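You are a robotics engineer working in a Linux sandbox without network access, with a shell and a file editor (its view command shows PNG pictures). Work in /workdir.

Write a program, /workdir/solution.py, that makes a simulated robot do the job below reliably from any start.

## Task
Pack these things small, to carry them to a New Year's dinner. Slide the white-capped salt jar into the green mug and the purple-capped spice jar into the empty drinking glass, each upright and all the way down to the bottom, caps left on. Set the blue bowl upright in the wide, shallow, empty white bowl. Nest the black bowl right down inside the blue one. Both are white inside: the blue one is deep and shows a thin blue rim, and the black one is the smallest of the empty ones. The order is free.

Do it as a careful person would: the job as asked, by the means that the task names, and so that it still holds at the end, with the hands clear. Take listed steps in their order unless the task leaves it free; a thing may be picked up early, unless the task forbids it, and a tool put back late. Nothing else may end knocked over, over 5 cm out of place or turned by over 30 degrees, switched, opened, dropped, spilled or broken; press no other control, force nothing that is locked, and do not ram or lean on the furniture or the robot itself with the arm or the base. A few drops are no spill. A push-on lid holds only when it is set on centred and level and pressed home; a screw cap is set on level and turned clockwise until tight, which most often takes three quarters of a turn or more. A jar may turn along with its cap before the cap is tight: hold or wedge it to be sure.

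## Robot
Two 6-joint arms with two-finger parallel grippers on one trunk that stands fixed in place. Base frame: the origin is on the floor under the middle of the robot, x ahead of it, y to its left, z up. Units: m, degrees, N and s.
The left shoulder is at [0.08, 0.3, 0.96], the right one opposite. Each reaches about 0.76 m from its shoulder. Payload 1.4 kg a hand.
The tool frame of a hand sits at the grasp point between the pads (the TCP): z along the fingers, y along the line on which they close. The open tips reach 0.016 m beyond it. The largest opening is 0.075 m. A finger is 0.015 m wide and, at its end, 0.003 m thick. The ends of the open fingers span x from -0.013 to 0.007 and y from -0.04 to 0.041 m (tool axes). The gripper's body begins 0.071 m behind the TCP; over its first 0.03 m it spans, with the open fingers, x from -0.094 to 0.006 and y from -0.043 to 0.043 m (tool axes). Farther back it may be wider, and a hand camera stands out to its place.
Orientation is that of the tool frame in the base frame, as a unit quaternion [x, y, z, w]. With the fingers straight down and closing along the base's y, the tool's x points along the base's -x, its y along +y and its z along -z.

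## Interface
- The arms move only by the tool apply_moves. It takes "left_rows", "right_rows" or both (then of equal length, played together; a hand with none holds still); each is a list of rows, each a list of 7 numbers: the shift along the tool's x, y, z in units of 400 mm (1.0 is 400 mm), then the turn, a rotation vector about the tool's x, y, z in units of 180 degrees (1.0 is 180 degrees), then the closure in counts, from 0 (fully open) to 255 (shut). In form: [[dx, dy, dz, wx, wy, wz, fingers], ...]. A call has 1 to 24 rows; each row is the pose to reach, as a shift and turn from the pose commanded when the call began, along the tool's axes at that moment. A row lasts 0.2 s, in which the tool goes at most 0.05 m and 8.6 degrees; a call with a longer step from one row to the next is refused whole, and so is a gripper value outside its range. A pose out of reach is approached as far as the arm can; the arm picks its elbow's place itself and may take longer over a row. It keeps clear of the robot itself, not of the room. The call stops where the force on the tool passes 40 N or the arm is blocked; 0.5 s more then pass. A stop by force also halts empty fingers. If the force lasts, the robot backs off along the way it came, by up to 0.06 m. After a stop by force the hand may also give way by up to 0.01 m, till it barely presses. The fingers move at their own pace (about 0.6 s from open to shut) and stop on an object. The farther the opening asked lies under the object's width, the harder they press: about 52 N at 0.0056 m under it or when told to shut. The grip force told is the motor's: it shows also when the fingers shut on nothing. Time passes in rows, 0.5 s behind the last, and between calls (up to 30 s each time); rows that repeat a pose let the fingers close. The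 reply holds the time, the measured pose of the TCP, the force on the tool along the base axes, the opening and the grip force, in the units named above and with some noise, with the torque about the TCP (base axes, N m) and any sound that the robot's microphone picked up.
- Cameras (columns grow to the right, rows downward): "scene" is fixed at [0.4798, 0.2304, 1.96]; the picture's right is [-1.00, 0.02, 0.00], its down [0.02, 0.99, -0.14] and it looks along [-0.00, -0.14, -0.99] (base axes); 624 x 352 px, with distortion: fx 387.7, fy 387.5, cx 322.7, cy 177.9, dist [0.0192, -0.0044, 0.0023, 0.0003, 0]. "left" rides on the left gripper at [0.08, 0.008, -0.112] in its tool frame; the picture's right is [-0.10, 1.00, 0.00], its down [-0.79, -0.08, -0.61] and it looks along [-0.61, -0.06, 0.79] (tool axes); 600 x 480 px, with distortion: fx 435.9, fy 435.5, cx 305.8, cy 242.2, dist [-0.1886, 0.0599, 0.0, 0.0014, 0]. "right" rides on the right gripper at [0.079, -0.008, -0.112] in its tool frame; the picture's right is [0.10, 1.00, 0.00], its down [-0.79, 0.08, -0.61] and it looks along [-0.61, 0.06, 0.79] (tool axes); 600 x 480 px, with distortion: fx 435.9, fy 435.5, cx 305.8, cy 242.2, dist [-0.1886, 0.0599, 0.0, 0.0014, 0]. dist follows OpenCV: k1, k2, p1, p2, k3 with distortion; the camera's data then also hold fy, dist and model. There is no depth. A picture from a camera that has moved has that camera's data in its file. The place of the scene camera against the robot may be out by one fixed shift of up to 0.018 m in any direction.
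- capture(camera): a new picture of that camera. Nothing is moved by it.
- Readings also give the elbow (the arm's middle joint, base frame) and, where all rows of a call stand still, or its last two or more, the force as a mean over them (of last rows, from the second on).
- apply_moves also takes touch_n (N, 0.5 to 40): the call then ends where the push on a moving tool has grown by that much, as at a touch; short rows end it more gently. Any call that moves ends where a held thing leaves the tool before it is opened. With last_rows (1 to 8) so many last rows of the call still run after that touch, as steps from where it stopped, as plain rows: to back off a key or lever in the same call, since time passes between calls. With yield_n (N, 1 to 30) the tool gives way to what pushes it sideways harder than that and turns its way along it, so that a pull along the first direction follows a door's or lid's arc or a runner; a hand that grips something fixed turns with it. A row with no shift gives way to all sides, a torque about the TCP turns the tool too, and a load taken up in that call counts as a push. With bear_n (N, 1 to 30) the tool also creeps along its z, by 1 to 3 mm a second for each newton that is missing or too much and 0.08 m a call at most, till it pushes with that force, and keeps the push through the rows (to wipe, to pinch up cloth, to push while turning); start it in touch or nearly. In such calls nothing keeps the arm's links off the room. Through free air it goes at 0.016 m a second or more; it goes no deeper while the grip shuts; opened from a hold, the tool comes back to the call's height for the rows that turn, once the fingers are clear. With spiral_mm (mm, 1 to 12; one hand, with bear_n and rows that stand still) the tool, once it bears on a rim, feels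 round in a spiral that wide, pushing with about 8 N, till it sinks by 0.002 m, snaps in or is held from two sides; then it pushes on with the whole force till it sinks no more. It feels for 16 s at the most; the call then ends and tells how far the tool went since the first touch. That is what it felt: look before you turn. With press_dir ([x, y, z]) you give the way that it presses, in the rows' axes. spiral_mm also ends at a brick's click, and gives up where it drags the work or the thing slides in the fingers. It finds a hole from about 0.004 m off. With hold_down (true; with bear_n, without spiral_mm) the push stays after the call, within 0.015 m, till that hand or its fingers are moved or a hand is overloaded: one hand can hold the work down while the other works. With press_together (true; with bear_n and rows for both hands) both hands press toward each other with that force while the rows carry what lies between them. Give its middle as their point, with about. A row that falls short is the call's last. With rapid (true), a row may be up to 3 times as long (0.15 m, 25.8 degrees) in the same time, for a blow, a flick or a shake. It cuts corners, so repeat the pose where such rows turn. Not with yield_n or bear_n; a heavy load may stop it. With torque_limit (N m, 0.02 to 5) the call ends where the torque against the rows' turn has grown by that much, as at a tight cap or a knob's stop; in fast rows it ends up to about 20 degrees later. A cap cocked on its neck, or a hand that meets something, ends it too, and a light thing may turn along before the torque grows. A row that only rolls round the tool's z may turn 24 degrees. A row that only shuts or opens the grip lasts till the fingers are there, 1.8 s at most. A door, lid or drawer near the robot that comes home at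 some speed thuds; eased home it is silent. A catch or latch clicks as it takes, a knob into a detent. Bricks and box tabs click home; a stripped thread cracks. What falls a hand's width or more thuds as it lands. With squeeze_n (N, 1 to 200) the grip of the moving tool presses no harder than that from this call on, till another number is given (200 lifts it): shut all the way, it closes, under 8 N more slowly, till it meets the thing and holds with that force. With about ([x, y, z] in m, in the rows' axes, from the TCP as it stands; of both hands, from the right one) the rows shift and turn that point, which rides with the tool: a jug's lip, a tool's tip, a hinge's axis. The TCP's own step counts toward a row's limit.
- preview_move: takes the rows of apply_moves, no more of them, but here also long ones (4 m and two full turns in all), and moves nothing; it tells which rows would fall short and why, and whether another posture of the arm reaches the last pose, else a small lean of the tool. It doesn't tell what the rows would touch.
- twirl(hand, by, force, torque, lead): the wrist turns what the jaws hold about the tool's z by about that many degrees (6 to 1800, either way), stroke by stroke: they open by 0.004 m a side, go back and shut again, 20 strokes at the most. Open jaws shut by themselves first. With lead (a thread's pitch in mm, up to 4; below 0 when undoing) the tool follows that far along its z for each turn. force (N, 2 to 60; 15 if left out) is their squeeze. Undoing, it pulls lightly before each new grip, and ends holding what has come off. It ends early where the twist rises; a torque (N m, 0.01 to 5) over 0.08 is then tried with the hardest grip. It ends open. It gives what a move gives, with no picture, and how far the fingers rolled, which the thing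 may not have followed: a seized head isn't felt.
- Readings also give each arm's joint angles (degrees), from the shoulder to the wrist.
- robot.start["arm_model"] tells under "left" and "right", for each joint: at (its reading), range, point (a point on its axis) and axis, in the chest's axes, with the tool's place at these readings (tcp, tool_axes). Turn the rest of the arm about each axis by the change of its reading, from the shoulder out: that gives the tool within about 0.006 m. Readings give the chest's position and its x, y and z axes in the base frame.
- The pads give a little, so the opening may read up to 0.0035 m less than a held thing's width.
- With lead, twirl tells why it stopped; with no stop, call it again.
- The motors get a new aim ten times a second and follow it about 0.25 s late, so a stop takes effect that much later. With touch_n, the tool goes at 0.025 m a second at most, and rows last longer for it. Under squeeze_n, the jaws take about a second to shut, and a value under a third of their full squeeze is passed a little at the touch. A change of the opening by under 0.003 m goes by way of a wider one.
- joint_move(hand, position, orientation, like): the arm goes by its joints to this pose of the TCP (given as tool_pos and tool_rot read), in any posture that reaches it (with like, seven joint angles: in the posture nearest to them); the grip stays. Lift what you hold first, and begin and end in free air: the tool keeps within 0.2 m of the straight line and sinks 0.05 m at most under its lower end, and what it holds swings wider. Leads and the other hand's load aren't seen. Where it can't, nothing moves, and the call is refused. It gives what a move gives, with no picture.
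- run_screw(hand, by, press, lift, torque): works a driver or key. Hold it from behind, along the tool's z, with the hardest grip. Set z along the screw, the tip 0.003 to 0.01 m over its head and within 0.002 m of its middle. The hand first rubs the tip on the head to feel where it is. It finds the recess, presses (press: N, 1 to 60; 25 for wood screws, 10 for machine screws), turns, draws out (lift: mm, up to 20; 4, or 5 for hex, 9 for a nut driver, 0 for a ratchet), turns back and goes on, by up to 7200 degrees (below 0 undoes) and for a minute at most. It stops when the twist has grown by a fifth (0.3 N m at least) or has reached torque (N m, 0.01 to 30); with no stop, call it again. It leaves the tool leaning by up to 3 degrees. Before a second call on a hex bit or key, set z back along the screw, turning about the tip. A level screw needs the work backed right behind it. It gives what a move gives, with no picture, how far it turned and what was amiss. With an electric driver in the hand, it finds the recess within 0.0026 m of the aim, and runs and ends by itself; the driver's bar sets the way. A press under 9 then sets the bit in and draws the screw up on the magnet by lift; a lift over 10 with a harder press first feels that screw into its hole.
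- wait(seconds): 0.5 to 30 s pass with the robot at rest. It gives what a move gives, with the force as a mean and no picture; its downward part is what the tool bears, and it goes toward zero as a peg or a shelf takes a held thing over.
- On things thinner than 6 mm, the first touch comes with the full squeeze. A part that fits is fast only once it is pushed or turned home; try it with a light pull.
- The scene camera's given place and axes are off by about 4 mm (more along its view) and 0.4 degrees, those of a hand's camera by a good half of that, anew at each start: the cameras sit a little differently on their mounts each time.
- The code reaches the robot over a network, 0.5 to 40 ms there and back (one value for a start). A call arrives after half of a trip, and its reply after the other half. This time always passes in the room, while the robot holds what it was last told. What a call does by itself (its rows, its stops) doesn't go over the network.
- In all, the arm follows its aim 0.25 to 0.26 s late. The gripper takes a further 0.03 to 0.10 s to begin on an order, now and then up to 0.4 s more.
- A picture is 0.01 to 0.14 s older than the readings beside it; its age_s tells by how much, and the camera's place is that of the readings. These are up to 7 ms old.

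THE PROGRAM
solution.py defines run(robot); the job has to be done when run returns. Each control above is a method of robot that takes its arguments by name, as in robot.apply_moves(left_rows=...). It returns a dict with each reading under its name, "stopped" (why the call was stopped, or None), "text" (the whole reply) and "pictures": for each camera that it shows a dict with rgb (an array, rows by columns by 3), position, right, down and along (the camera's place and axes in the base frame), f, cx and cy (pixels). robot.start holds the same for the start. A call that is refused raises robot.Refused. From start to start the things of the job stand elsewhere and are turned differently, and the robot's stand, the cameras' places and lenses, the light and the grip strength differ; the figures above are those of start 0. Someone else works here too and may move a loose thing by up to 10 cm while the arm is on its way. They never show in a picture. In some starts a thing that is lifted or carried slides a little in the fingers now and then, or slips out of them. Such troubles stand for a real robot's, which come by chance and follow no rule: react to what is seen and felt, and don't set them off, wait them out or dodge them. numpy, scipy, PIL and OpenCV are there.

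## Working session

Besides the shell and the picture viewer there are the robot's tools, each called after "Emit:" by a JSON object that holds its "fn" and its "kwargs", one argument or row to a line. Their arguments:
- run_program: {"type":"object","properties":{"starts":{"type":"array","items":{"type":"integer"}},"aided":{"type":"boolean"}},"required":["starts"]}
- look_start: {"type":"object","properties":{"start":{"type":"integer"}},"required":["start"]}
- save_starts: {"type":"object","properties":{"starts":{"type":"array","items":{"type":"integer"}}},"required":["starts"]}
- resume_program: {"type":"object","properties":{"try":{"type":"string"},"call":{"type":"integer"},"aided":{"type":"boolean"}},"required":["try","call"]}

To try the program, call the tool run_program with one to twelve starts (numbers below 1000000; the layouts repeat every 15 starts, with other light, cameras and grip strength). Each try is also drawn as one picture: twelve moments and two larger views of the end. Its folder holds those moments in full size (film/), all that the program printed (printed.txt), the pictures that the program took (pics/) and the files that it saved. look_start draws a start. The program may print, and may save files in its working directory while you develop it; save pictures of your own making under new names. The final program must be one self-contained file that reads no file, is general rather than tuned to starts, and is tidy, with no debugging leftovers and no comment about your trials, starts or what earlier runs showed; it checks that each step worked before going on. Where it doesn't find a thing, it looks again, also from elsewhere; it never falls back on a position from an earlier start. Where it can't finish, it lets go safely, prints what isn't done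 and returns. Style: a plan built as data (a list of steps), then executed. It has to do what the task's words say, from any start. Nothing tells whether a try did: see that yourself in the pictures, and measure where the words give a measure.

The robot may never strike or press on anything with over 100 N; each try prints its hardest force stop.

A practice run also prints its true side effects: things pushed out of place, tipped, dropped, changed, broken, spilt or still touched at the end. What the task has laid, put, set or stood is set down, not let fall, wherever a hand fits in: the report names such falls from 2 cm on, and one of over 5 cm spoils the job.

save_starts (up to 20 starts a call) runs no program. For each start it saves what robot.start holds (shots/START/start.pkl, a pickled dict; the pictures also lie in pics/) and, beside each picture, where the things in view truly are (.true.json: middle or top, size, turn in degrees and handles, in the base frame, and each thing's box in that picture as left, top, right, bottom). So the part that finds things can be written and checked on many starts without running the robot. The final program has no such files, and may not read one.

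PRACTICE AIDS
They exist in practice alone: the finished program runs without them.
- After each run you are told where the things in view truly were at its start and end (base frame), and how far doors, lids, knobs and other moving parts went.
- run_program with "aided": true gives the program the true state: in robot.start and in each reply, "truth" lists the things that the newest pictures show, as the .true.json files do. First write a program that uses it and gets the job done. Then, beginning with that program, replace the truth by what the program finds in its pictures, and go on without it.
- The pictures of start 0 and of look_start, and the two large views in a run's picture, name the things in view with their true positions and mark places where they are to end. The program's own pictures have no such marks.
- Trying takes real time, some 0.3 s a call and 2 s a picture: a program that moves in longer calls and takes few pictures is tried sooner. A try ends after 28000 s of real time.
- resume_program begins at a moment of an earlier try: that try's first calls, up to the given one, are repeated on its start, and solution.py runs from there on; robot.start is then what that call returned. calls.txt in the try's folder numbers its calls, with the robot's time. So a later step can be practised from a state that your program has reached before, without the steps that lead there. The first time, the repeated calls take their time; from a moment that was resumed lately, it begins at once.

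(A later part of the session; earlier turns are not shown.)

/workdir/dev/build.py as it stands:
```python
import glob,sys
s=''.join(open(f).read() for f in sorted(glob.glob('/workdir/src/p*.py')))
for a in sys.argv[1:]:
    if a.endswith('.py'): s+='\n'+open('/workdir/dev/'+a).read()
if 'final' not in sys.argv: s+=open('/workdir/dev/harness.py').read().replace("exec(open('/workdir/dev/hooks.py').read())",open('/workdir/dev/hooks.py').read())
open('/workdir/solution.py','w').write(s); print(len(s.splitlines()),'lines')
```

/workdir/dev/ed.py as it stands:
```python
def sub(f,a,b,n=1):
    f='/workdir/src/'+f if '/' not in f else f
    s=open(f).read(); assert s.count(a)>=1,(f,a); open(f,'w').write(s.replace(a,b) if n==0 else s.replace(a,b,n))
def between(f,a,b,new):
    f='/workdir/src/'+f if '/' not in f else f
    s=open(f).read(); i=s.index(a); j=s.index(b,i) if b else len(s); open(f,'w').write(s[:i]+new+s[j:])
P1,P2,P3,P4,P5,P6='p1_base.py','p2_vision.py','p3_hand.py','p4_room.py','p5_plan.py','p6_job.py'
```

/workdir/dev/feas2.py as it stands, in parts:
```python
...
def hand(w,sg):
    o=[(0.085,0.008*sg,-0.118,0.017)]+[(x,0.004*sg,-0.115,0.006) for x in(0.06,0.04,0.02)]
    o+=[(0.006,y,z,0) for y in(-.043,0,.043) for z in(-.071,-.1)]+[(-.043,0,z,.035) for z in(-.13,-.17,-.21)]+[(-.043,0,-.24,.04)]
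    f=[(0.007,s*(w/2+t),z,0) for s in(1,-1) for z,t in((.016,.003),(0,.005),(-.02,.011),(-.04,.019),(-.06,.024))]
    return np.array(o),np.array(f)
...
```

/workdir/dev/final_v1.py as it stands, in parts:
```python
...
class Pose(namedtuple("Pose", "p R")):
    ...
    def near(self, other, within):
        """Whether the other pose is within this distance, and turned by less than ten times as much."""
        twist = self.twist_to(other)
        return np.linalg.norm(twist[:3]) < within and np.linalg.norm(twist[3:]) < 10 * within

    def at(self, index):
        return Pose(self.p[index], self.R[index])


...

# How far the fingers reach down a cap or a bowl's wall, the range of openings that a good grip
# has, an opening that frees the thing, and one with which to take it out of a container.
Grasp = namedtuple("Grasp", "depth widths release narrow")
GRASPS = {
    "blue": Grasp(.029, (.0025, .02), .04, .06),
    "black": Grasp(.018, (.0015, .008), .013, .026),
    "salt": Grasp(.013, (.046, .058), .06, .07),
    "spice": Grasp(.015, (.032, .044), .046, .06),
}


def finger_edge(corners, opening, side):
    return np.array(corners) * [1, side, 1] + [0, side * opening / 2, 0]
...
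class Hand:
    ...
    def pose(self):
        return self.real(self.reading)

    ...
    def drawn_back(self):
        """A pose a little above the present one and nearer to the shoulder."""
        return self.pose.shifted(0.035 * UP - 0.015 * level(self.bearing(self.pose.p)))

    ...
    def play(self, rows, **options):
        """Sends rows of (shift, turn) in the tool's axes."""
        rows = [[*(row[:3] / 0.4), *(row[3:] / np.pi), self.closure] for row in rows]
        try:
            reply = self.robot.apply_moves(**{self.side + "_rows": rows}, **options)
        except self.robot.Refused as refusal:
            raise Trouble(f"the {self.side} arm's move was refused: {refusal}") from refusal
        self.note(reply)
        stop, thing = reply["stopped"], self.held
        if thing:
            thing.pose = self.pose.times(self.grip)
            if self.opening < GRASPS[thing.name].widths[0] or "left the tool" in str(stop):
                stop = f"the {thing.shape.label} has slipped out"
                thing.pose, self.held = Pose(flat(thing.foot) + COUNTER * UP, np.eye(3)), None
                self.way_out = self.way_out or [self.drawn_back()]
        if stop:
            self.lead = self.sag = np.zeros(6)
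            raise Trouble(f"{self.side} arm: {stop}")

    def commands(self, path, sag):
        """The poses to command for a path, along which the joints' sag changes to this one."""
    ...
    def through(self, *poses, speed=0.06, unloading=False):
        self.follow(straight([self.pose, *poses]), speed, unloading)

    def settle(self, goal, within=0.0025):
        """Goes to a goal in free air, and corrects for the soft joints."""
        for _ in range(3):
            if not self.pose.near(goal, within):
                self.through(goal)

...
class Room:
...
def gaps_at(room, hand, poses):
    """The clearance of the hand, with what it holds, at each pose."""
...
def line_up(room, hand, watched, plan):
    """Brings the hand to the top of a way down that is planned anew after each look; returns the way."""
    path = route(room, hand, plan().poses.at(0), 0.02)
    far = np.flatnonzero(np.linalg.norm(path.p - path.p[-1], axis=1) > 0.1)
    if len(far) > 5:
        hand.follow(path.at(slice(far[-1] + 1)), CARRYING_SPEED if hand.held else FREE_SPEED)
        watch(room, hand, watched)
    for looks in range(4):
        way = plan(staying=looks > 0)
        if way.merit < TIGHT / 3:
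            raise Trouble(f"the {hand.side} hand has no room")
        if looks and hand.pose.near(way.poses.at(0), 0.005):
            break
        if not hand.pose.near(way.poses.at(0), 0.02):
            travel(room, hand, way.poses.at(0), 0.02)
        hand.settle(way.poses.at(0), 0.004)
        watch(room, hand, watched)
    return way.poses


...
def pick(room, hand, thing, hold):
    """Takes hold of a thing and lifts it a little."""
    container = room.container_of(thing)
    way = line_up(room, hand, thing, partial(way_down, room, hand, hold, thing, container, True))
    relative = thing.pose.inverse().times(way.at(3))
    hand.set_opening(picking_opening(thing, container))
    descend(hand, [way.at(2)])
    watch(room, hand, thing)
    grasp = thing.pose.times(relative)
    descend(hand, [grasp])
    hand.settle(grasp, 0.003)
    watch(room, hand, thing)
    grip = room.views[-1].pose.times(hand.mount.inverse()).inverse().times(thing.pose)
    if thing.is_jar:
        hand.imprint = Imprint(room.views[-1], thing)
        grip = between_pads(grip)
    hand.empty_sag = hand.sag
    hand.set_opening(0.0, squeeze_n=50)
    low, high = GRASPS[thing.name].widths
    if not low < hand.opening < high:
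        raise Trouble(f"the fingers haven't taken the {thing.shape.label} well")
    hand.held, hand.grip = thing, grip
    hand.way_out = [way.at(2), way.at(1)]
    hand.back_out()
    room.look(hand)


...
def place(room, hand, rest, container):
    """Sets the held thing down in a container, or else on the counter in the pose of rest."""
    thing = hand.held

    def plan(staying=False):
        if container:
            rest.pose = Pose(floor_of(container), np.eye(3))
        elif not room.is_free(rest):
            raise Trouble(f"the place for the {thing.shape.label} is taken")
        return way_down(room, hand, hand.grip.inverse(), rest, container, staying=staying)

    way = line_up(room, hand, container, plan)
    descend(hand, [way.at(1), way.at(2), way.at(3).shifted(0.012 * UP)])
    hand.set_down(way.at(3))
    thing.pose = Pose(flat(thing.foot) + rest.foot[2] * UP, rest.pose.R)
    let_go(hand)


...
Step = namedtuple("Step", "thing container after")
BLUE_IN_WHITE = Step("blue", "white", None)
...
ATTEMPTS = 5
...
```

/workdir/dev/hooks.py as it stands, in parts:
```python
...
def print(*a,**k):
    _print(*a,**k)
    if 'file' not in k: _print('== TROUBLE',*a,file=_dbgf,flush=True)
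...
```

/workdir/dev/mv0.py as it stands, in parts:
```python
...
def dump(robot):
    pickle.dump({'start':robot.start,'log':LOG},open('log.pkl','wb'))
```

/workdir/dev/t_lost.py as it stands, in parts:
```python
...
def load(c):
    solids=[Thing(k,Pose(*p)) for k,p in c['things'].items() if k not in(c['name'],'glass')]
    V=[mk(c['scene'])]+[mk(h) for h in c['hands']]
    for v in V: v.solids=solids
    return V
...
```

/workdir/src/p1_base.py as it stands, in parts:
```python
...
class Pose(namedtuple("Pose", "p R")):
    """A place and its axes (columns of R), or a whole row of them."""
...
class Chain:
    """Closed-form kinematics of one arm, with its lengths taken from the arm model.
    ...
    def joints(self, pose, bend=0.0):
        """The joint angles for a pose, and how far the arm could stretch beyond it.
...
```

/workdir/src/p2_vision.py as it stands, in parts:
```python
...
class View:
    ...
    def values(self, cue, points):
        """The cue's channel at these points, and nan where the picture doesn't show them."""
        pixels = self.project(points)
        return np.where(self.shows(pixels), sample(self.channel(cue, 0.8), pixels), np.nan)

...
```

```bash
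cd /workdir && cp dev/final_v1.py solution.py; sed -n '/MOVE blue/,$p' runs/030_start155/debug.txt | grep -v "^       whi" | cut -c1-210 | sed -n 22,110p
```

```text
  #113 r n2 t157 d[0. 0. 0.] p[ 481.2 -217.1 1002.6] F[1.8, -0.6, -0.3] w12.4 g51.4 {'squeeze_n': 50}  
  #114 r n7 t159 d[-27.55  22.68 -25.81] p[ 470.6 -223.2 1016.7] F[-0.3, 0.3, -6.1] w12.2 g51.5   
       miss [10.7  6.2 29.6] [ 2.2 -5.3  0.2] sag [ 0.2 -1.5 -1.2 -2.7  1.3  0.8]
  #115 r n5 t161 d[-20.06  24.85 -10.73] p[ 473.5 -221.9 1035. ] F[0.8, 1.2, -7.0] w12.2 g50.9   
       miss [ 7.   4.9 11.9] [ 1.9 -2.7 -0.1] sag [ 0.3 -1.9 -1.4 -5.2  2.3  2.3]
  #116 r n4 t162 d[-8.98 11.93 -1.5 ] p[ 479.2 -218.1 1046.9] F[0.9, -0.3, -7.9] w12.2 g51.2   
       miss [0.5 1.  0.7] [ 0.5 -0.   0. ] sag [ 0.3 -1.9 -1.4 -5.4  2.7  2.7]
    settled [0.5 1.  0.7] [ 0.5 -0.   0. ] sag [ 0.3 -1.9 -1.4 -5.4  2.7  2.7]
LOOK   hand [-0.1  0.1 -0.3] grip [ 3.4 -8.4 -0. ] [ 2.8 -0.1 -2.9] score 0.66 white[-9.6 -5.5 -0.1] blue[-9.9 -5.1  5.5]tilt4.0/6
== place 
    route foot z [40. 42. 44. 46. 46. 70. 70. 70. 70. 73.] tilt [4. 3. 1. 0. 0. 0. 0. 0. 0. 0.]
  #119 r n12 t166 d[ 55.3  167.88 109.92] p[ 542.   -21.5 1072. ] F[-8.9, -5.0, -8.4] w12.2 g51.3   
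LOOK   hand [ 0.4 -0.9 -1.2] grip [ 0.  0. -0.] [-0. -0.  0.] score 0.45 white[-9.3 -5.8 -0.2] blue[-9.8 -5.8  4.9]tilt0.9/3
    route foot z [67. 67. 67. 67. 67. 67. 67. 67. 73.] tilt [1. 1. 0. 0. 0. 0. 0. 0. 0.]
  #122 r n7 t168 d[52.95 78.46 43.11] p[ 531.6   82.  1074.4] F[-13.4, -9.7, -11.7] w12.2 g50.7   
  #123 r n3 t170 d[-8.57  2.85 -2.22] p[ 524.8   66.7 1038.6] F[0.1, 0.6, -1.8] w12.2 g51.6  stopped in row 3 (right hand): the arm was blocked; the commanded pose is now the measured one 
== TROUBLE right arm: stopped in row 3 (right hand): the arm was blocked; the commanded pose is now the measured one
== place 
    route foot z [27. 39. 47. 54. 58. 62. 66. 70. 73.] tilt [9. 6. 3. 0. 0. 0. 0. 0. 0.]
    route foot z [27. 39. 47. 54. 58. 62. 66. 70. 73.] tilt [9. 6. 3. 0. 0. 0. 0. 0. 0.]
  #124 r n6 t172 d[-23.3   32.84  -9.69] p[ 537.3   78.7 1069.1] F[-12.1, -8.8, -11.7] w12.2 g51.0   
  #125 r n4 t173 d[ -6.89  12.13 -10.45] p[ 535.4   79.1 1068.1] F[-3.4, -3.2, -8.4] w12.2 g51.0   
       miss [ 0.5  2.3 10.5] [ 1.1 -1.1  0.3] sag [ 0.1 -0.4 -1.6  0.3  0.5  0.4]
  #126 r n3 t175 d[-6.09  9.17 -4.71] p[ 527.5   67.  1036.7] F[0.2, 0.7, -2.4] w12.2 g51.0  stopped in row 3 (right hand): the arm was blocked; the commanded pose is now the measured one 
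== TROUBLE right arm: stopped in row 3 (right hand): the arm was blocked; the commanded pose is now the measured one
== place 
    route foot z [25. 39. 46. 54. 58. 62. 65. 69. 72.] tilt [8. 7. 4. 1. 0. 0. 0. 0. 0.]
    route foot z [25. 39. 46. 54. 58. 62. 65. 69. 72.] tilt [8. 7. 4. 1. 0. 0. 0. 0. 0.]
  #127 r n6 t176 d[-21.83  34.3  -12.67] p[ 534.7   77.6 1068.5] F[-8.4, -6.6, -8.5] w12.2 g50.5   
  #128 r n3 t178 d[-5.14  9.16 -3.37] p[ 528.    66.6 1037. ] F[1.4, -0.1, -3.5] w12.2 g50.8  stopped in row 3 (right hand): the arm was blocked; the commanded pose is now the measured one 
== TROUBLE right arm: stopped in row 3 (right hand): the arm was blocked; the commanded pose is now the measured one
== put_aside 
== place 
    route foot z [25. 35. 38. 49. 41. 33. 33. 33. 43.] tilt [8. 6. 3. 0. 0. 0. 0. 0. 0.]
  #129 r n12 t181 d[ -57.25 -161.83  -92.87] p[ 523.5 -101.6 1039.6] F[4.5, 4.5, -1.5] w12.2 g51.5   
LOOK   hand [0.3 2.5 0.3] grip [ 7.8 -5.4 -2.3] [ 3.3  1.3 -2. ] score 0.53 white[-12.4 118.1  -1.2] blue[-13.8  -6.8  -2.8]tilt2.7/4
    route foot z [39. 37. 36. 35. 35. 35. 35. 53.] tilt [3. 2. 1. 0. 0. 0. 0. 0.]
  #132 r n9 t184 d[-38.66 -72.51 -98.64] p[ 466.7 -233.  1032.8] F[0.6, 0.5, -4.1] w12.2 g50.9   
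  #133 r n6 t186 d[-19.84  31.62  -5.76] p[ 474.1 -231.9 1050.4] F[-1.6, -0.2, -7.0] w12.2 g51.5   
       miss [ 6.6 11.5 17.9] [ 1.6 -2.8  1.6] sag [ 0.5 -1.  -7.8  5.4 -0.5 -2.6]
  #134 r n4 t187 d[-7.19 21.02 -2.48] p[ 478.6 -222.6 1067.2] F[-0.9, -0.3, -8.4] w12.2 g50.6   
       miss [1.1 2.2 1.6] [ 0.2 -0.3  0.2] sag [ 0.7 -1.  -8.   5.1 -0.5 -2.4]
    settled [1.1 2.2 1.6] [ 0.2 -0.3  0.2] sag [ 0.7 -1.  -8.   5.1 -0.5 -2.4]
LOOK   hand [0. 0. 0.] grip [-8.7  4.3  2.3] [-3.2 -2.   1.1] score 0.64 white[-14.5 150.1  -0.1] blue[-9.9 -5.   5.3]tilt3.6/1
  #137 r n4 t189 d[ 8.48 -0.62  1.35] p[ 473.  -215.4 1071.7] F[-5.0, -0.3, -9.8] w12.2 g50.8   
       miss [ 3.  -0.7 -4.9] [-0.5  0.6 -0.7] sag [ 1.  -0.1 -8.2  5.1 -1.5 -2.4]
  #138 r n3 t190 d[-1.1  -1.71  5.7 ] p[ 476.8 -216.  1068.5] F[-4.2, -0.9, -6.4] w12.2 g51.3   
       miss [-0.5 -0.1 -1.7] [0.3 0.2 0. ] sag [ 1.  -0.1 -8.2  4.8 -1.5 -2.2]
    settled [-0.5 -0.1 -1.7] [0.3 0.2 0. ] sag [ 1.  -0.1 -8.2  4.8 -1.5 -2.2]
LOOK   hand [0. 0. 0.] grip [0. 0. 0.] [ 0.  0. -0.] score 0.64 white[-15.7 150.3  -0.1] blue[-9.5 -4.   5.2]tilt0.4/3
  #141 r n4 t192 d[ 7.68 -9.09  7.26] p[ 479.4 -215.9 1061.4] F[0.0, -0.5, -2.9] w12.2 g51.4   
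       miss [-2.8 -0.1 -4.5] [0.1 0.2 0.2] sag [ 0.9 -0.1 -6.9  4.1 -1.2 -2.2]
  #142 r n4 t194 d[ 8.79 -7.58  4.03] p[ 481.  -214.2 1051.7] F[1.2, -0.8, -1.6] w12.2 g50.8   
       miss [-4.7 -1.8 -6.3] [-0.2  1.1  0.2] sag [ 0.6 -0.3 -6.   4.1 -0.9 -2.3]
  #143 r n7 t195 d[ 19.7  -21.75  17.65] p[ 488.6 -206.9 1042.4] F[-6.3, -1.8, -2.8] w12.2 g51.0   
       miss [-13.   -9.2 -18. ] [-2.5  4.1 -0.8] sag [ 0.1 -0.3 -4.9  7.4 -1.9 -4. ]
  #144 r n5 t197 d[ 11.37 -17.36  -6.34] p[ 485.8 -212.2 1034.5] F[7.4, 1.2, 0.9] w12.2 g51.0   
       miss [ -9.6  -3.9 -10.5] [-1.3  2.5 -0. ] sag [-0.  -0.8 -4.2  9.9 -2.5 -5. ]
  #145 r n5 t198 d[ 16.22 -16.5    4.59] p[ 476.6 -217.8 1014. ] F[1.5, -2.3, 5.2] w12.2 g50.7   
       miss [ 0.7  1.8 -0.4] [ 0.9 -0.3  0.2] sag [-0.1 -0.8 -3.7  9.5 -2.3 -4.9]
  #146 r n9 t201 d[11.5   1.78 28.89] p[ 494.3 -208.5  998.7] F[-1.1, -4.5, 3.9] w12.2 g50.7   
       miss [-18.2  -7.7  -0.7] [-5.   4.3  1.9] sag [ 0.1 -1.  -1.7  9.1 -0.5 -5.1]
  #147 r n7 t203 d[-13.57  14.23   9.52] p[ 505.4 -204.3  995. ] F[-3.9, -2.3, 0.3] w12.2 g51.3   
       miss [-11.9  -4.3   4.6] [-2.8  2.9  2.1] sag [-0.4 -2.  -2.1  7.7  0.3 -4. ]
    SET DOWN [-30.1 -12.    8.9] [-7.8  7.2  4. ] sag [-0.4 -2.  -2.1  7.7  0.3 -4. ] foot [ 529.9 -119.2  920.5] tilt 10.6 true (array([ 0.54, -0.12,  0.96]), 9)
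== let_go 
  #148 r n2 t204 d[0. 0. 0.] p[ 504.6 -197.   997.7] F[-3.0, -1.0, 0.4] w40.2 g0.4   
  #149 r n7 t206 d[-28.29  12.71 -32.51] p[ 493.9 -214.2 1033.5] F[0.4, 0.7, -3.0] w40.2 g0.0   
       miss [ 2.2 -3.1  2.4] [-1.5  0.6 -0.5] sag [-0.4 -2.  -3.9 10.3 -0.3 -5.1]
    settled [ 2.2 -3.1  2.4] [-1.5  0.6 -0.5] sag [-0.4 -2.  -3.9 10.3 -0.3 -5.1]
  #150 r n2 t207 d[0. 0. 0.] p[ 493.4 -214.7 1034.1] F[1.1, 0.5, -1.6] w75.0 g0.0   
  #151 r n2 t208 d[0. 0. 0.] p[ 493.4 -214.7 1034.2] F[0.5, 1.3, -2.1] w75.0 g0.1   
  #152 r n13 t211 d[ -58.28  -79.75 -373.53] p[ 191.6 -431.5 1137.5] F[3.1, 0.8, 0.2] w75.0 g0.0   
  #153 r n2 t212 d[0. 0. 0.] p[ 191.6 -431.6 1137.6] F[2.5, 0.5, -1.8] w75.0 g0.1   
LOOK  UNSEEN {'blue', 'white'} white[ -5.7 147.2 -23. ]tilt0.3/34 blue[-11.1   6.8  -1.1]tilt0.0/3
== seek white
  #156 l n11 t215 d[ 108.3  -302.67    4.47] p[ 383.4  198.  1082. ] F[1.1, 1.0, 4.5] w74.6 g0.1   
  #157 l n2 t216 d[0. 0. 0.] p[ 383.4  198.  1081.9] F[0.8, 0.1, 2.4] w74.6 g0.1   
LOOK  UNSEEN {'blue', 'white'} hand [-0.5  0.2  0.6] white[ -5.7 147.2 -23. ]tilt0.3/34 blue[-11.1   6.8  -1.1]tilt0.0/3
EXAMINED white[ -5.7 147.2 -23. ]tilt0.3/34
   foot white UNSEEN (array([515.4, 155.2, 913.5]), 'tilt', 0.3, 'in', None, ['18/135', '7/139'])
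  #160 l n2 t221 d[0. 0. 0.] p[ 383.2  197.8 1081.5] F[0.2, 0.6, 1.5] w74.6 g0.1   
  #161 l n11 t224 d[ 111.27  202.49 -227.48] p[ 228.3  464.8 1169.9] F[0.7, 2.6, 3.3] w74.6 g0.2   
  #162 l n2 t225 d[0. 0. 0.] p[ 228.   464.8 1170.1] F[0.5, 0.3, 0.2] w74.6 g0.1   
  #163 r n20 t230 d[ 190.36  532.37 -127.68] p[ 411.4  102.9 1132.3] F[-6.7, -8.6, -6.8] w75.0 g0.0   
  #164 r n2 t231 d[0. 0. 0.] p[ 411.   103.2 1132.4] F[-2.7, -3.4, -2.8] w75.0 g0.1   
LOOK  UNSEEN {'blue', 'white'} hand [ 0.9  0.1 -1. ] white[ -5.7 147.2 -23. ]tilt0.3/34 blue[-11.1   6.8  -1.1]tilt0.0/3
EXAMINED white[ -5.7 147.2 -23. ]tilt0.3/34
   foot white UNSEEN (array([515.4, 155.2, 913.5]), 'tilt', 0.3, 'in', None, ['18/135', '2/82'])
```

View /workdir/runs/030_start155/film.png

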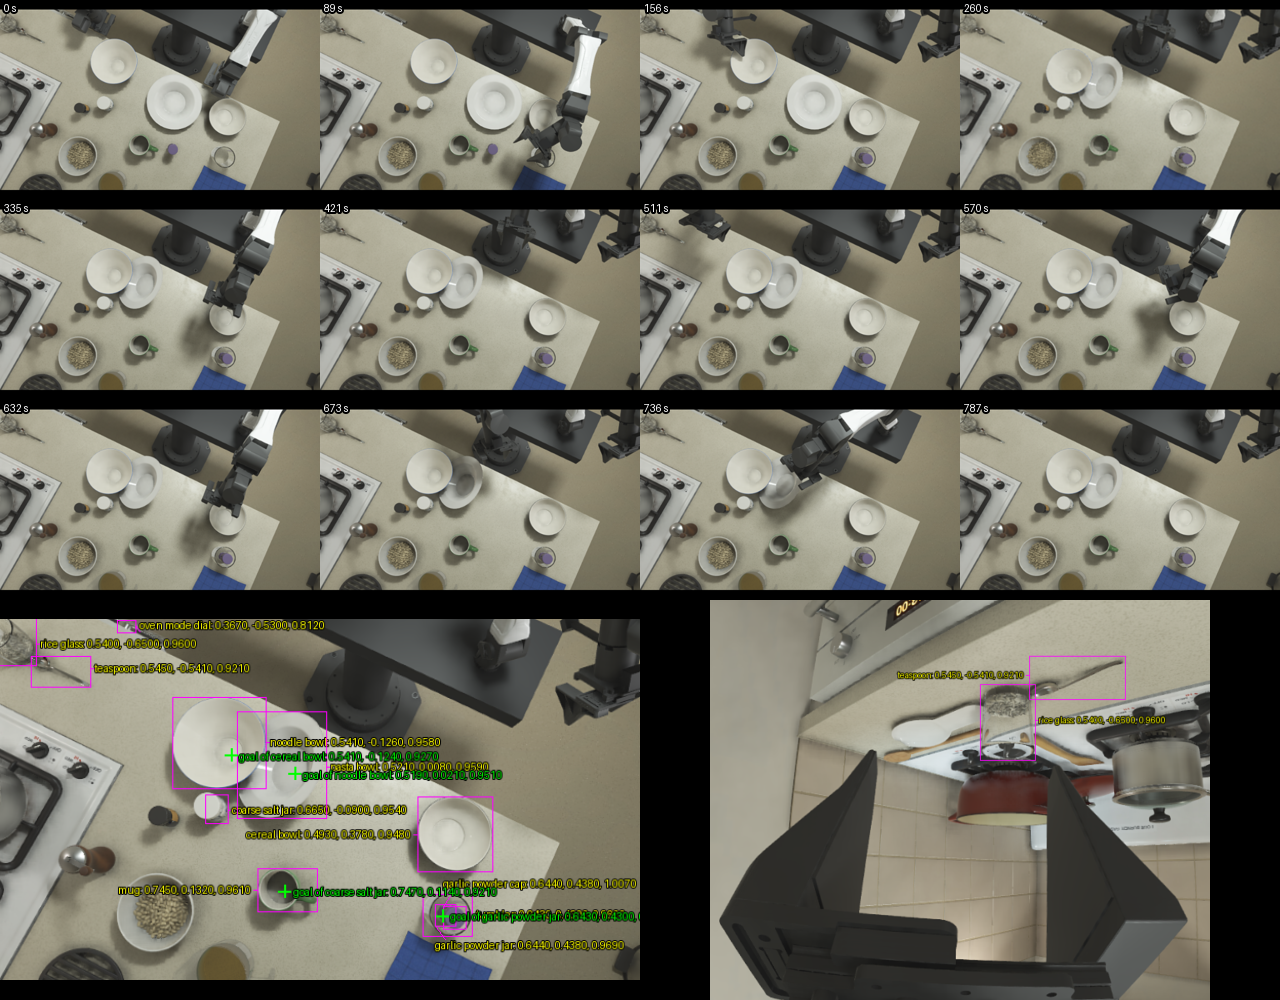

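```bash
cd /workdir && cat > dev/t_block.py <<'E'
import pickle,glob,sys,numpy as np
from scipy.spatial.transform import Rotation as Ro
np.set_printoptions(linewidth=200,suppress=True,precision=1)
out=[]
for f in sorted(glob.glob('runs/0[12][0-9]_*/log.pkl')+glob.glob('runs/03[0-9]_*/log.pkl')):
    try: L=pickle.load(open(f,'rb'))
    except Exception as e: continue
    s=L['start']
    if s.get('clock',0)>1: continue
    cmd={a:[np.array(s[a+'_tool_pos']),Ro.from_quat(s[a+'_tool_rot'])] for a in('left','right')}
    last={a:np.array(s[a+'_tool_pos']) for a in cmd}
    ok={a:True for a in cmd}
    for i,(n,kw,d) in enumerate(L['log']):
        if n=='capture': continue
        if n!='apply_moves': ok={a:False for a in cmd}; continue
        a='left' if 'left_rows' in kw else 'right'; r=np.array(kw[a+'_rows'][-1]); p,R=cmd[a]
        e0=np.linalg.norm(p-last[a])
        p=p+R.apply(r[:3]*.4); R=R*Ro.from_rotvec(r[3:6]*np.pi); cmd[a]=[p,R]
        m=np.array(d[a+'_tool_pos']); Rm=Ro.from_quat(d[a+'_tool_rot'])
        if ok[a]:
            if d['stopped']: e=np.linalg.norm(p-last[a])
            else: e=np.linalg.norm(p-m)
            out.append((f.split('/')[1],i+1,a[0],len(kw[a+'_rows']),e0*1e3,e*1e3,np.degrees((R*Rm.inv()).magnitude()),np.linalg.norm(r[:3])*400,np.linalg.norm(m-last[a])*1e3,d[a+'_grip_width']*1e3,str(d['stopped'])[:50] if d['stopped'] else ''))
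        if d['stopped'] or any(k in kw for k in('touch_n','bear_n','yield_n')): ok[a]=False
        last[a]=m
print(len(out))
fmt=lambda o:print('%s #%d %s n%d e0 %.1f e %.1f ang %.1f cmd %.1f moved %.1f w %.1f %s'%o)
for o in out:
    if 'block' in o[-1]: fmt(o)
print('largest errors with little motion')
for o in sorted([o for o in out if not o[-1] and o[8]<3*o[3]],key=lambda o:-min(o[4],o[5]))[:30]: fmt(o)
print('per run max')
import collections
M=collections.defaultdict(float)
for o in out:
    if not o[-1]: M[o[0]]=max(M[o[0]],o[5])
print(np.sort(np.array(list(M.values()))))
E
python3 dev/t_block.py
```

```text
10701
030_start155 #123 r n3 e0 52.9 e 60.5 ang 18.5 cmd 9.3 moved 39.5 w 12.2 stopped in row 3 (right hand): the arm was blocked
largest errors with little motion
018_start16 #189 r n3 e0 67.1 e 68.7 ang 11.9 cmd 4.4 moved 5.7 w 11.8 
020_start46 #187 r n3 e0 66.2 e 66.4 ang 10.7 cmd 8.8 moved 8.1 w 12.3 
018_start44 #142 r n4 e0 63.6 e 63.8 ang 10.9 cmd 10.8 moved 10.3 w 12.2 
019_start36 #122 l n4 e0 63.0 e 71.3 ang 11.2 cmd 18.4 moved 9.8 w 11.2 
021_start111 #127 l n4 e0 61.1 e 71.2 ang 11.0 cmd 13.4 moved 3.4 w 10.9 
019_start33 #174 r n3 e0 60.3 e 62.4 ang 12.0 cmd 6.3 moved 6.6 w 11.2 
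018_start16 #191 r n5 e0 68.5 e 59.9 ang 10.5 cmd 19.8 moved 10.3 w 11.8 
021_start110 #121 l n3 e0 59.4 e 61.9 ang 10.9 cmd 9.8 moved 6.4 w 11.9 
016_start14 #92 r n3 e0 58.7 e 58.3 ang 10.8 cmd 7.8 moved 7.0 w 11.5 
010_start4 #118 r n4 e0 58.2 e 58.2 ang 11.0 cmd 8.5 moved 7.8 w 11.1 
021_start104 #108 r n4 e0 58.0 e 58.0 ang 11.4 cmd 10.4 moved 9.7 w 11.6 
022_start112 #120 l n4 e0 57.7 e 58.7 ang 11.2 cmd 12.4 moved 11.3 w 11.2 
021_start105 #150 r n3 e0 58.0 e 57.4 ang 11.3 cmd 8.0 moved 7.0 w 10.9 
024_start155 #126 l n3 e0 57.4 e 60.9 ang 11.1 cmd 9.6 moved 5.2 w 11.6 
011_start23 #120 r n3 e0 57.2 e 58.3 ang 11.6 cmd 5.0 moved 3.3 w 12.0 
017_start29 #158 r n4 e0 58.7 e 57.1 ang 11.0 cmd 10.3 moved 8.3 w 11.7 
019_start35 #118 l n4 e0 57.1 e 64.1 ang 11.5 cmd 12.5 moved 5.0 w 10.9 
011_start18 #101 r n3 e0 56.9 e 64.1 ang 12.1 cmd 9.2 moved 1.5 w 11.3 
011_start21 #109 l n3 e0 56.6 e 64.1 ang 10.6 cmd 8.6 moved 0.9 w 11.2 
019_start30 #128 r n4 e0 56.6 e 57.0 ang 11.1 cmd 8.1 moved 8.4 w 10.8 
019_start38 #130 r n4 e0 56.3 e 56.8 ang 11.2 cmd 8.4 moved 7.3 w 12.3 
016_start15 #136 r n4 e0 55.8 e 55.8 ang 11.2 cmd 9.1 moved 8.9 w 10.5 
022_start134 #175 r n3 e0 56.8 e 55.4 ang 11.1 cmd 7.1 moved 5.2 w 11.5 
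021_start103 #128 r n5 e0 59.9 e 55.3 ang 10.7 cmd 16.4 moved 10.5 w 10.9 
020_start46 #192 r n5 e0 65.1 e 55.1 ang 9.5 cmd 19.3 moved 8.5 w 12.3 
021_start106 #131 l n3 e0 54.8 e 54.8 ang 10.8 cmd 6.8 moved 6.5 w 12.2 
022_start149 #219 r n3 e0 54.6 e 55.2 ang 11.2 cmd 6.4 moved 6.5 w 11.4 
018_start44 #129 r n4 e0 54.2 e 62.2 ang 11.1 cmd 15.7 moved 7.2 w 12.0 
020_start52 #109 l n4 e0 53.7 e 60.2 ang 11.2 cmd 16.8 moved 9.8 w 11.6 
022_start115 #131 r n3 e0 55.2 e 53.1 ang 11.3 cmd 7.4 moved 8.2 w 12.1 
per run max
[ 8.1 29.7 46.2 47.5 48.3 48.4 49.3 49.8 50.3 50.9 51.5 51.9 52.4 52.9 53.1 53.5 53.7 54.8 55.  55.2 55.2 55.2 55.3 55.8 56.5 56.8 56.8 56.8 57.  57.  57.2 57.5 58.  58.  58.2 58.3 58.7 58.7 58.7
 58.7 59.1 59.2 59.9 59.9 60.  60.2 60.5 60.9 61.7 61.9 63.5 64.1 64.1 64.1 64.8 65.3 66.3 66.4 68.7 71.2 71.3]
```

```bash
cd /workdir && cat > dev/t_block2.py <<'E'
import pickle,glob,sys,numpy as np
sys.path.insert(0,'dev'); import final_v1 as S
from scipy.spatial.transform import Rotation as Ro
np.set_printoptions(linewidth=220,suppress=True,precision=1)
out=[]
for f in sorted(glob.glob('runs/0[12][0-9]_*/log.pkl')+glob.glob('runs/03[0-9]_*/log.pkl')):
    try: L=pickle.load(open(f,'rb'))
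    except Exception as e: continue
    s=L['start']
    if s.get('clock',0)>1: continue
    ch={a:S.Chain(s['arm_model'][a],np.array(s['chest position'])) for a in('left','right')}
    cmd={a:[np.array(s[a+'_tool_pos']),Ro.from_quat(s[a+'_tool_rot'])] for a in('left','right')}
    last={a:s for a in cmd}; ok={a:True for a in cmd}
    J=lambda a,p,R:np.degrees(ch[a].joints(S.Pose(np.array(p),R.as_matrix()))[0])
    for i,(n,kw,d) in enumerate(L['log']):
        if n=='capture': continue
        if n!='apply_moves': ok={a:False for a in cmd}; continue
        a='left' if 'left_rows' in kw else 'right'; r=np.array(kw[a+'_rows'][-1]); p,R=cmd[a]
        c0=J(a,p,R)
        p=p+R.apply(r[:3]*.4); R=R*Ro.from_rotvec(r[3:6]*np.pi); cmd[a]=[p,R]
        c1=J(a,p,R); m0=J(a,last[a][a+'_tool_pos'],Ro.from_quat(last[a][a+'_tool_rot'])); m1=J(a,d[a+'_tool_pos'],Ro.from_quat(d[a+'_tool_rot']))
        if ok[a]: out.append(dict(run=f.split('/')[1],i=i+1,a=a[0],n=len(kw[a+'_rows']),e0=c0-m0,e1=c1-(m0 if d['stopped'] else m1),m=m1,dc=c1-c0,dm=m1-m0,F0=np.array(last[a][a+'_contact_force']),F=np.array(d[a+'_contact_force']),M=np.array(last[a][a+'_moment']),stop=str(d['stopped'] or ''),w=d[a+'_grip_width'],text=d['text'][:0]))
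        if d['stopped'] or any(k in kw for k in('touch_n','bear_n','yield_n')): ok[a]=False
        last[a]=d
pickle.dump(out,open('/tmp/blk.pkl','wb'))
fmt=lambda o:print(o['run'],o['i'],o['a'],'n',o['n'],'e0',o['e0'],'e1',o['e1'],'m',o['m'],'dm',o['dm'],'F0',o['F0'],o['stop'][:30])
for k,o in enumerate(out):
    if 'block' in o['stop']:
        for q in out[k-3:k+1]: fmt(q)
good=[o for o in out if not o['stop']]
for j in range(6):
    print('joint',j)
    for o in sorted(good,key=lambda o:-abs(o['e1'][j]))[:3]: fmt(o)
print('force')
for o in sorted([o for o in good if o['n']<5 and o['w']<0.013],key=lambda o:-np.linalg.norm(o['F0']))[:8]: fmt(o)
E
python3 dev/t_block2.py; python3 - <<'E'
import pickle
L=pickle.load(open('/workdir/runs/030_start155/log.pkl','rb'))
for i in (121,122): print(L['log'][i][1]); print(L['log'][i][2]['text'][:1200]); print()
E
```

```text
030_start155 116 r n 4 e0 [ 0.2 -2.4 -1.9 -5.2  2.6  2.4] e1 [ 0.2 -2.3 -1.9 -5.4  3.   2.8] m [ 2.4 -3.5 97.  31.3 14.6 31.6] dm [ 0.2 -0.5 -0.1 -2.3  0.6  1.1] F0 [ 0.8  1.2 -7. ] 
030_start155 119 r n 12 e0 [ 0.2 -2.3 -1.9 -5.4  3.   2.8] e1 [ 0.2 -1.2 -1.9 -5.5  1.9  2.8] m [24.8 22.7 62.3 37.4  7.4 42.8] dm [ 22.3  26.3 -34.7   6.1  -7.2  11.2] F0 [ 0.9 -0.3 -7.9] 
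030_start155 122 r n 7 e0 [ 0.2 -1.2 -1.9 -5.5  1.9  2.8] e1 [-0.  -1.3 -2.  -5.8  1.8  2.6] m [35.4 35.6 42.2 44.7  1.9 46.8] dm [ 10.7  12.9 -20.1   7.3  -5.5   4.1] F0 [-8.9 -5.  -8.4] 
030_start155 123 r n 3 e0 [-0.  -1.3 -2.  -5.8  1.8  2.6] e1 [-0.4 -1.6 -2.2 -6.7  1.7  2.2] m [35.2 36.9 42.9 49.9  0.2 44.6] dm [-0.2  1.3  0.7  5.3 -1.7 -2.3] F0 [-13.4  -9.7 -11.7] stopped in row 3 (right hand):
joint 0
018_start16 525 l n 16 e0 [-0.3 -0.   0.5 -0.7  0.  -0.3] e1 [ 1.7 -0.  -0.1  0.9 -1.4  1.1] m [ 42.2 -29.2  76.7  86.7   1.9   2.3] dm [ 64.6 -58.4  39.8  18.1   3.5  -1. ] F0 [-1.4  1.6  0.2] 
018_start16 526 l n 2 e0 [ 1.7 -0.  -0.1  0.9 -1.4  1.1] e1 [ 1.7 -0.  -0.1  0.9 -1.4  1.1] m [ 42.2 -29.2  76.7  86.7   1.9   2.3] dm [0. 0. 0. 0. 0. 0.] F0 [ 2.4 -1.6  2. ] 
022_start149 381 r n 16 e0 [ 0.3 -0.3  1.6 -1.8  0.   0.6] e1 [-1.7 -1.4  1.5  0.8  1.4 -0.9] m [-42.2 -28.2  77.5  83.7  -4.    0.5] dm [-58.1 -56.1  33.3  28.2  -2.5   2. ] F0 [-4.4 -2.7 -2.8] 
joint 1
020_start46 190 r n 5 e0 [-0.1 -3.2 -1.5 -5.9  2.6  2.1] e1 [-0.1 -3.6 -0.4 -6.7  2.3  2. ] m [32.4 36.3 48.2 40.4 13.2 43.6] dm [-0.2 -0.6  5.4 -4.8  0.1 -0.1] F0 [-4.4 -1.9 -8.4] 
018_start16 189 r n 3 e0 [ 0.1 -2.9 -1.6 -6.6  1.8  2.5] e1 [ 0.1 -3.6 -0.4 -7.7  1.8  2.3] m [35.5 37.3 44.5 45.4  3.6 46.1] dm [ 0.3 -1.6  4.3 -3.5 -0.1 -0.1] F0 [ 7.8  4.4 -1.9] 
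022_start116 117 l n 4 e0 [ 0.1 -2.4 -1.8 -6.   1.1  0.4] e1 [-0.1 -3.6 -1.1 -6.6  1.3  0.5] m [-46.   26.2  54.6  64.5   3.   83.3] dm [ 0.3 -0.5 -0.  -2.8 -0.   0.1] F0 [-0.4  0.2 -6.8] 
joint 2
017_start29 150 r n 7 e0 [ 0.  -1.4 -2.1 -5.8  1.4  0.6] e1 [ 0.2 -0.6 -4.1 -4.4  1.2  0.6] m [26.4 23.5 54.3 67.4  1.1 83.1] dm [ 11.5  10.2 -14.4   3.7  -0.3   0.7] F0 [-5.7 -2.7 -9.2] 
022_start119 256 r n 4 e0 [-0.   0.7 -2.  -0.5 -0.5 -0.1] e1 [ 0.2  1.6 -4.   0.5 -0.4 -0.2] m [55.1 70.1 13.5 13.4 -1.9 -1.1] dm [  0.1   4.9 -12.3  11.   -0.4  -0.3] F0 [-1.9 -3.4 -1.5] 
018_start44 186 l n 6 e0 [-0.3  0.7 -0.7  0.6  0.2 -0.5] e1 [-0.1  2.3 -3.8  2.2 -0.1 -0.4] m [-25.   35.    9.3  85.1  15.7  11.3] dm [ -0.6   6.8 -21.3  14.8   0.6  -0.5] F0 [ 0.1 -0.8  0.4] 
joint 3
018_start16 177 r n 6 e0 [-0.3 -1.4 -1.  -4.8 -0.8  0.5] e1 [-0.2 -1.6 -2.4 -9.4 -0.7  1.1] m [ 44.4 -13.3 144.9 -39.5  -9.6  -0.6] dm [-0.5 -0.5  0.  -1.4 -0.6  0.1] F0 [ 1.5  3.6 -4.5] 
018_start16 178 r n 5 e0 [-0.2 -1.6 -2.4 -9.4 -0.7  1.1] e1 [ 0.2 -1.6 -2.3 -8.6 -0.2  1.5] m [ 44.5 -13.2 143.5 -44.9  -9.9  -0.5] dm [ 0.   0.1 -1.4 -5.4 -0.2  0.2] F0 [-1.8 -0.7 -6.3] 
012_start16 178 l n 5 e0 [-0.2 -2.8 -2.2 -7.   0.7 -2.4] e1 [ 0.4 -2.5 -1.  -8.4 -0.9 -2. ] m [-31.2   7.8  85.8  36.1  18.5 -56.1] dm [ 10.7  -8.   11.5 -10.8 -10.5   6.9] F0 [-0.6 -0.6 -5.2] 
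joint 4
011_start21 124 l n 5 e0 [-0.3 -1.1 -0.9 -5.7  3.4  2.3] e1 [-0.3 -1.  -0.9 -5.7  3.4  2.3] m [-36.   -8.6 107.   24.9  16.8  30.3] dm [ 0.   0.4  4.9 -5.1  0.2 -0.2] F0 [ 2.2  0.2 -2.1] 
011_start21 123 l n 5 e0 [-0.2 -1.  -1.2 -5.5  3.1  2.6] e1 [-0.3 -1.1 -0.9 -5.7  3.4  2.3] m [-36.   -8.9 102.1  30.   16.5  30.5] dm [-0.1  0.4  2.6 -2.3 -0.1  0. ] F0 [ 0.   0.  -2.4] 
018_start44 129 r n 4 e0 [ 0.1 -2.3 -1.9 -5.2  2.4  2.5] e1 [ 0.2 -2.9 -1.7 -6.1  3.3  2.6] m [ 5.6 18.1 74.2 36.9  8.7 30.1] dm [ 0.2 -0.4 -0.1 -0.7  0.1  0.9] F0 [-5.3 -0.2 -9.1] 
joint 5
018_start17 191 l n 4 e0 [-0.  -2.9 -1.7 -6.7 -0.7  3. ] e1 [-0.  -2.7 -1.9 -6.3 -0.4  3.3] m [-78.4  54.1  82.3 -53.2  35.4  82.9] dm [ 0.1 -0.4 -0.7 -2.7  0.3  0.8] F0 [ 0.4 -0.1 -6.6] 
018_start17 190 l n 4 e0 [-0.4 -2.7 -0.7 -4.3 -0.5  2. ] e1 [-0.  -2.9 -1.7 -6.7 -0.7  3. ] m [-78.5  54.5  83.  -50.6  35.1  82.1] dm [ 0.  -0.6  0.2 -0.1 -0.5 -0.2] F0 [ 0.9 -3.5 -8.2] 
021_start111 141 l n 5 e0 [ 0.1 -1.  -1.3 -5.9  2.8  2.9] e1 [ 0.2 -1.9 -1.1 -6.1  2.9  3. ] m [-34.9 -10.1 103.2  31.2  15.9  30.7] dm [ 0.  -0.2  5.3 -4.9  0.1  0.2] F0 [-1.9  1.5 -5.4] 
force
020_start46 186 r n 3 e0 [ 0.2 -1.3 -2.3 -5.2  1.9  2.6] e1 [-0.2 -3.4 -1.1 -6.4  2.8  2.3] m [32.8 38.2 41.7 46.2 12.5 44. ] dm [-0.7 -0.8  3.5 -2.9  0.7  0.6] F0 [-14.2  -8.7 -12.6] 
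018_start16 185 r n 4 e0 [-0.  -0.8 -3.6 -4.6  2.   2.6] e1 [ 0.  -1.7 -2.6 -5.7  2.3  2.3] m [35.1 39.1 36.1 51.9  4.  45.9] dm [ 0.  -0.  -2.8  2.6  0.3 -0. ] F0 [-13.2  -9.8 -12.2] 
016_start14 90 r n 4 e0 [ 0.3 -0.8 -3.  -5.4  1.   0.6] e1 [ 0.3 -3.2 -0.9 -6.8  1.2  0.7] m [26.7 28.6 51.7 66.3  1.1 82.7] dm [ 0.1 -0.2  5.5 -4.8 -0.3 -0. ] F0 [-11.8  -6.  -12.3] 
012_start21 105 l n 2 e0 [ 0.1  0.7 -0.9  0.8 -0.3 -0.1] e1 [ 0.   0.6 -0.6  0.6  0.1 -0. ] m [-26.7  47.6  28.   17.1 -17.6  -2.1] dm [ 0.1  0.  -0.3  0.1 -0.4 -0.1] F0 [-14.8   6.9  -6.4] 
019_start35 117 l n 4 e0 [ 0.3 -2.1 -1.8 -5.8  0.9  0.4] e1 [ 0.1 -2.8 -1.7 -6.   1.3  0.7] m [-49.4  30.8  47.9  68.5   0.6  86.3] dm [ 0.1 -0.3  0.7 -2.8  0.2  0. ] F0 [ -8.3   9.6 -11.7] 
019_start40 174 l n 4 e0 [-0.2 -0.  -2.7 -2.4  0.4  1.4] e1 [-0.1 -2.3 -0.6 -4.   0.6  0.8] m [-44.6  28.1  43.   62.2 -13.1  38.4] dm [ 0.  -0.7  5.4 -4.1 -0.4 -0.1] F0 [ -9.    8.8 -11.8] 
022_start134 173 r n 4 e0 [ 0.3 -1.1 -2.7 -5.6  1.   0.5] e1 [ 0.2 -2.9 -0.8 -7.1  1.3  0.6] m [29.  21.1 62.  62.6  1.1 83.2] dm [ 0.1 -0.2  4.9 -4.6 -0.2 -0. ] F0 [ -9.7  -6.9 -12.4] 
011_start18 99 r n 3 e0 [ 0.5 -1.5 -1.9 -6.3  1.2  1.2] e1 [ 0.6 -2.5 -1.  -6.9  1.2  1.2] m [33.6 16.1 66.9 57.1  3.3 79.5] dm [ 0.1 -0.  -0.2 -0.1 -0.4  0.2] F0 [ -9.2  -6.3 -12. ] 
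{'right_rows': [[np.float64(0.008132403854860864), np.float64(0.013072638923353468), np.float64(0.009012597949059105), np.float64(-0.0017201147740514265), np.float64(0.0006248981022904514), np.float64(-0.0001837279232646403), 255.0], [np.float64(0.025450052435991476), np.float64(0.038223465561499095), np.float64(0.02748705676909335), np.float64(-0.004385964041732745), np.float64(0.002098224120389471), np.float64(-0.0010094249888219738), 255.0], [np.float64(0.05526986708798821), np.float64(0.0742145514919811), np.float64(0.05324361262534564), np.float64(-0.006572372445415733), np.float64(0.00626423411922388), np.float64(-0.0016519461911060419), 255.0], [np.float64(0.08318170198170942), np.float64(0.1132036567168742), np.float64(0.07707077253059189), np.float64(-0.009663705217221472), np.float64(0.009941725552851319), np.float64(-0.0018730244453486187), 255.0], [np.float64(0.11308217492999868), np.float64(0.1522448741130808), np.float64(0.09825313975835952), np.float64(-0.012681479643148268), np.float64(0.013626866605833024), np.float64(-0.002086320308008402), 255.0], [np.float64(0.13313099463281633), np.float64(0.17908569267050764), np.float64(0.11014709606431973), np.float64(-0.014645241873845647), np.float64(0.016077810319621074), np.float64(-0.002224923240900606), 255.0], [np.float64(0.13238666382066097), np.float64(0.19614089471737736), np.float64(0.10778490242157265), np.float64(-0.01526401910580811), np.float64(0.01685879371626221), np.float64(-0.0022686971031622145), 255.0]]}
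clock: 168.1
left_tool_pos: [0.2287, 0.4637, 1.1688]
left_tool_rot: [-0.333, 0.85, 0.16, 0.376]
left_contact_force: [1.7, 0.1, 1.0]
left_moment: [0.05, 0.01, -0.05]
left_grip_width: 0.0746
left_gripper_force: 0.0
left_joint angles: [-43.5, -27.8, 0.0, 89.8, 69.7, 90.6, -1.0]
left_elbow: [-0.015, 0.2289, 1.194]
right_tool_pos: [0.5316, 0.082, 1.0744]
right_tool_rot: [0.079, 0.873, 0.328, 0.353]
right_contact_force: [-13.4, -9.7, -11.7]
right_moment: [-0.35, -0.24, 0.06]
right_grip_width: 0.0122
right_gripper_force: 50.7
right_joint angles: [35.4, 35.5, 0.0, 56.2, 30.7, 88.0, 46.8]
right_elbow: [0.2012, -0.199, 1.1749]
right joints allow a turn about the tool's z of: [60.0, -170.0]
chest position: [0.0, -0.0001, 0.9601]
chest axes: [[1.0, 0.0, -0.0001], [0.0, 1.0, 0.0], [0.0001, 0.0, 1.0]]

{'right_rows': [[np.float64(-0.00535739573038146), np.float64(0.0017782013794207137), np.float64(-0.0013881933615243942), np.float64(-0.0010844998275150168), np.float64(-0.00177736797017571), np.float64(-0.000469695107849825), 255.0], [np.float64(-0.016072187191144206), np.float64(0.0053346041382621645), np.float64(-0.004164580084573399), np.float64(-0.0032534994825449953), np.float64(-0.005332103910527109), np.float64(-0.0014090853235494913), 255.0], [np.float64(-0.021429582921525667), np.float64(0.007112805517682878), np.float64(-0.005552773446097794), np.float64(-0.004337999310060018), np.float64(-0.007109471880702818), np.float64(-0.0018787804313993338), 255.0]]}
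clock: 169.8
left_tool_pos: [0.2289, 0.4635, 1.1688]
left_tool_rot: [-0.332, 0.85, 0.159, 0.376]
left_contact_force: [-0.1, 1.0, 0.2]
left_moment: [-0.01, 0.01, 0.03]
left_grip_width: 0.0746
left_gripper_force: 0.1
left_joint angles: [-43.5, -27.8, 0.0, 89.8, 69.7, 90.6, -1.1]
left_elbow: [-0.015, 0.2289, 1.194]
right_tool_pos: [0.5248, 0.0667, 1.0386]
right_tool_rot: [0.073, 0.902, 0.274, 0.325]
right_contact_force: [0.1, 0.6, -1.8]
right_moment: [-0.35, -0.12, -0.01]
right_grip_width: 0.0122
right_gripper_force: 51.6
right_joint angles: [35.2, 36.8, 0.0, 56.7, 36.2, 89.8, 44.6]
right_elbow: [0.205, -0.1971, 1.1708]
right joints allow a turn about the tool's z of: [70.0, -160.0]
chest position: [0.0, -0.0001, 0.9601]
chest axes: [[1.0, 0.0, -0.0001], [0.0, 1.0, 0.0], [0.0001, 0.0, 1.0]]
stops so far: 1
stopped in row 3 (right hand): the arm was blocked; the commanded pose is now the measured one
```

```bash
cd /workdir && python3 - <<'E'
exec(open('dev/ed.py').read())
sub(P3,'''# How far the fingers reach down a cap or a bowl's wall, the range of openings that a good grip
# has, an opening that frees the thing, and one with which to take it out of a container.
Grasp = namedtuple("Grasp", "depth widths release narrow")
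GRASPS = {
    "blue": Grasp(.029, (.0025, .02), .04, .06),
    "black": Grasp(.018, (.0015, .008), .013, .026),
    "salt": Grasp(.013, (.046, .058), .06, .07),
    "spice": Grasp(.015, (.032, .044), .046, .06),
}
''','''# How far the fingers reach down a cap or a bowl's wall, the range of openings that a good grip
# has, an opening that frees the thing, one with which to take it out of a container, and the
# finest step to ask of the arm that carries it: under a heavy load, finer ones may stall the arm.
Grasp = namedtuple("Grasp", "depth widths release narrow finest")
FINEST = 0.004
GRASPS = {
    "blue": Grasp(.029, (.0025, .02), .04, .06, .015),
    "black": Grasp(.018, (.0015, .008), .013, .026, FINEST),
    "salt": Grasp(.013, (.046, .058), .06, .07, FINEST),
    "spice": Grasp(.015, (.032, .044), .046, .06, FINEST),
}
''')
sub(P3,'''        """Sends rows of (shift, turn) in the tool's axes."""''','''        """Sends rows of (shift, turn) in the tool's axes.

        A stop puts the command where the arm is, so that an arm whose load hangs free sinks by its sag.
        """''')
sub(P3,'''                self.way_out = self.way_out or [self.drawn_back()]
        if stop:
            self.lead = self.sag = np.zeros(6)
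''','''        if stop:
            hangs_free = self.held is not None and "touch_n" not in options
            self.lead, self.sag = np.zeros(6), self.sag * hangs_free
            self.way_out = self.way_out or [self.drawn_back()]
''')
sub(P6,'''    for looks in range(4):
        way = plan(staying=looks > 0)''','''    finest = GRASPS[hand.held.name].finest if hand.held else FINEST
    for looks in range(4):
        way = plan(staying=looks > 0)''')
sub(P6,"if looks and hand.pose.near(way.poses.at(0), 0.005):","if looks and hand.pose.near(way.poses.at(0), finest + 0.001):")
sub(P6,"hand.settle(way.poses.at(0), 0.004)","hand.settle(way.poses.at(0), finest)")
sub(P6,'''    hand.way_out = [way.at(2), way.at(1)]
''','''    hand.way_out = [way.at(2), way.at(1)] + [way.at(0)] * bool(container)
''')
sub(P6,'''    way = line_up(room, hand, container, plan)
''','''    if gaps_at(room, hand, hand.pose) < 0:
        hand.through(hand.drawn_back())
    way = line_up(room, hand, container, plan)
''')
E
cat > dev/force_fine.py <<'E'
_moves=moves
def moves(room,thing,rests,container=None):
    keep=room.hands
    if thing.name=='blue': room.hands=keep[1:]
    try: out=list(_moves(room,thing,rests,container))
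    finally: room.hands=keep
    return iter(out)
PLAN=[Step("spice","glass",None),BLUE_IN_WHITE]
GRASPS["blue"]=GRASPS["blue"]._replace(finest=.004)
PASSES=1; ATTEMPTS=2
E
python3 dev/build.py force_fine.py
```

```text
2128 lines
```

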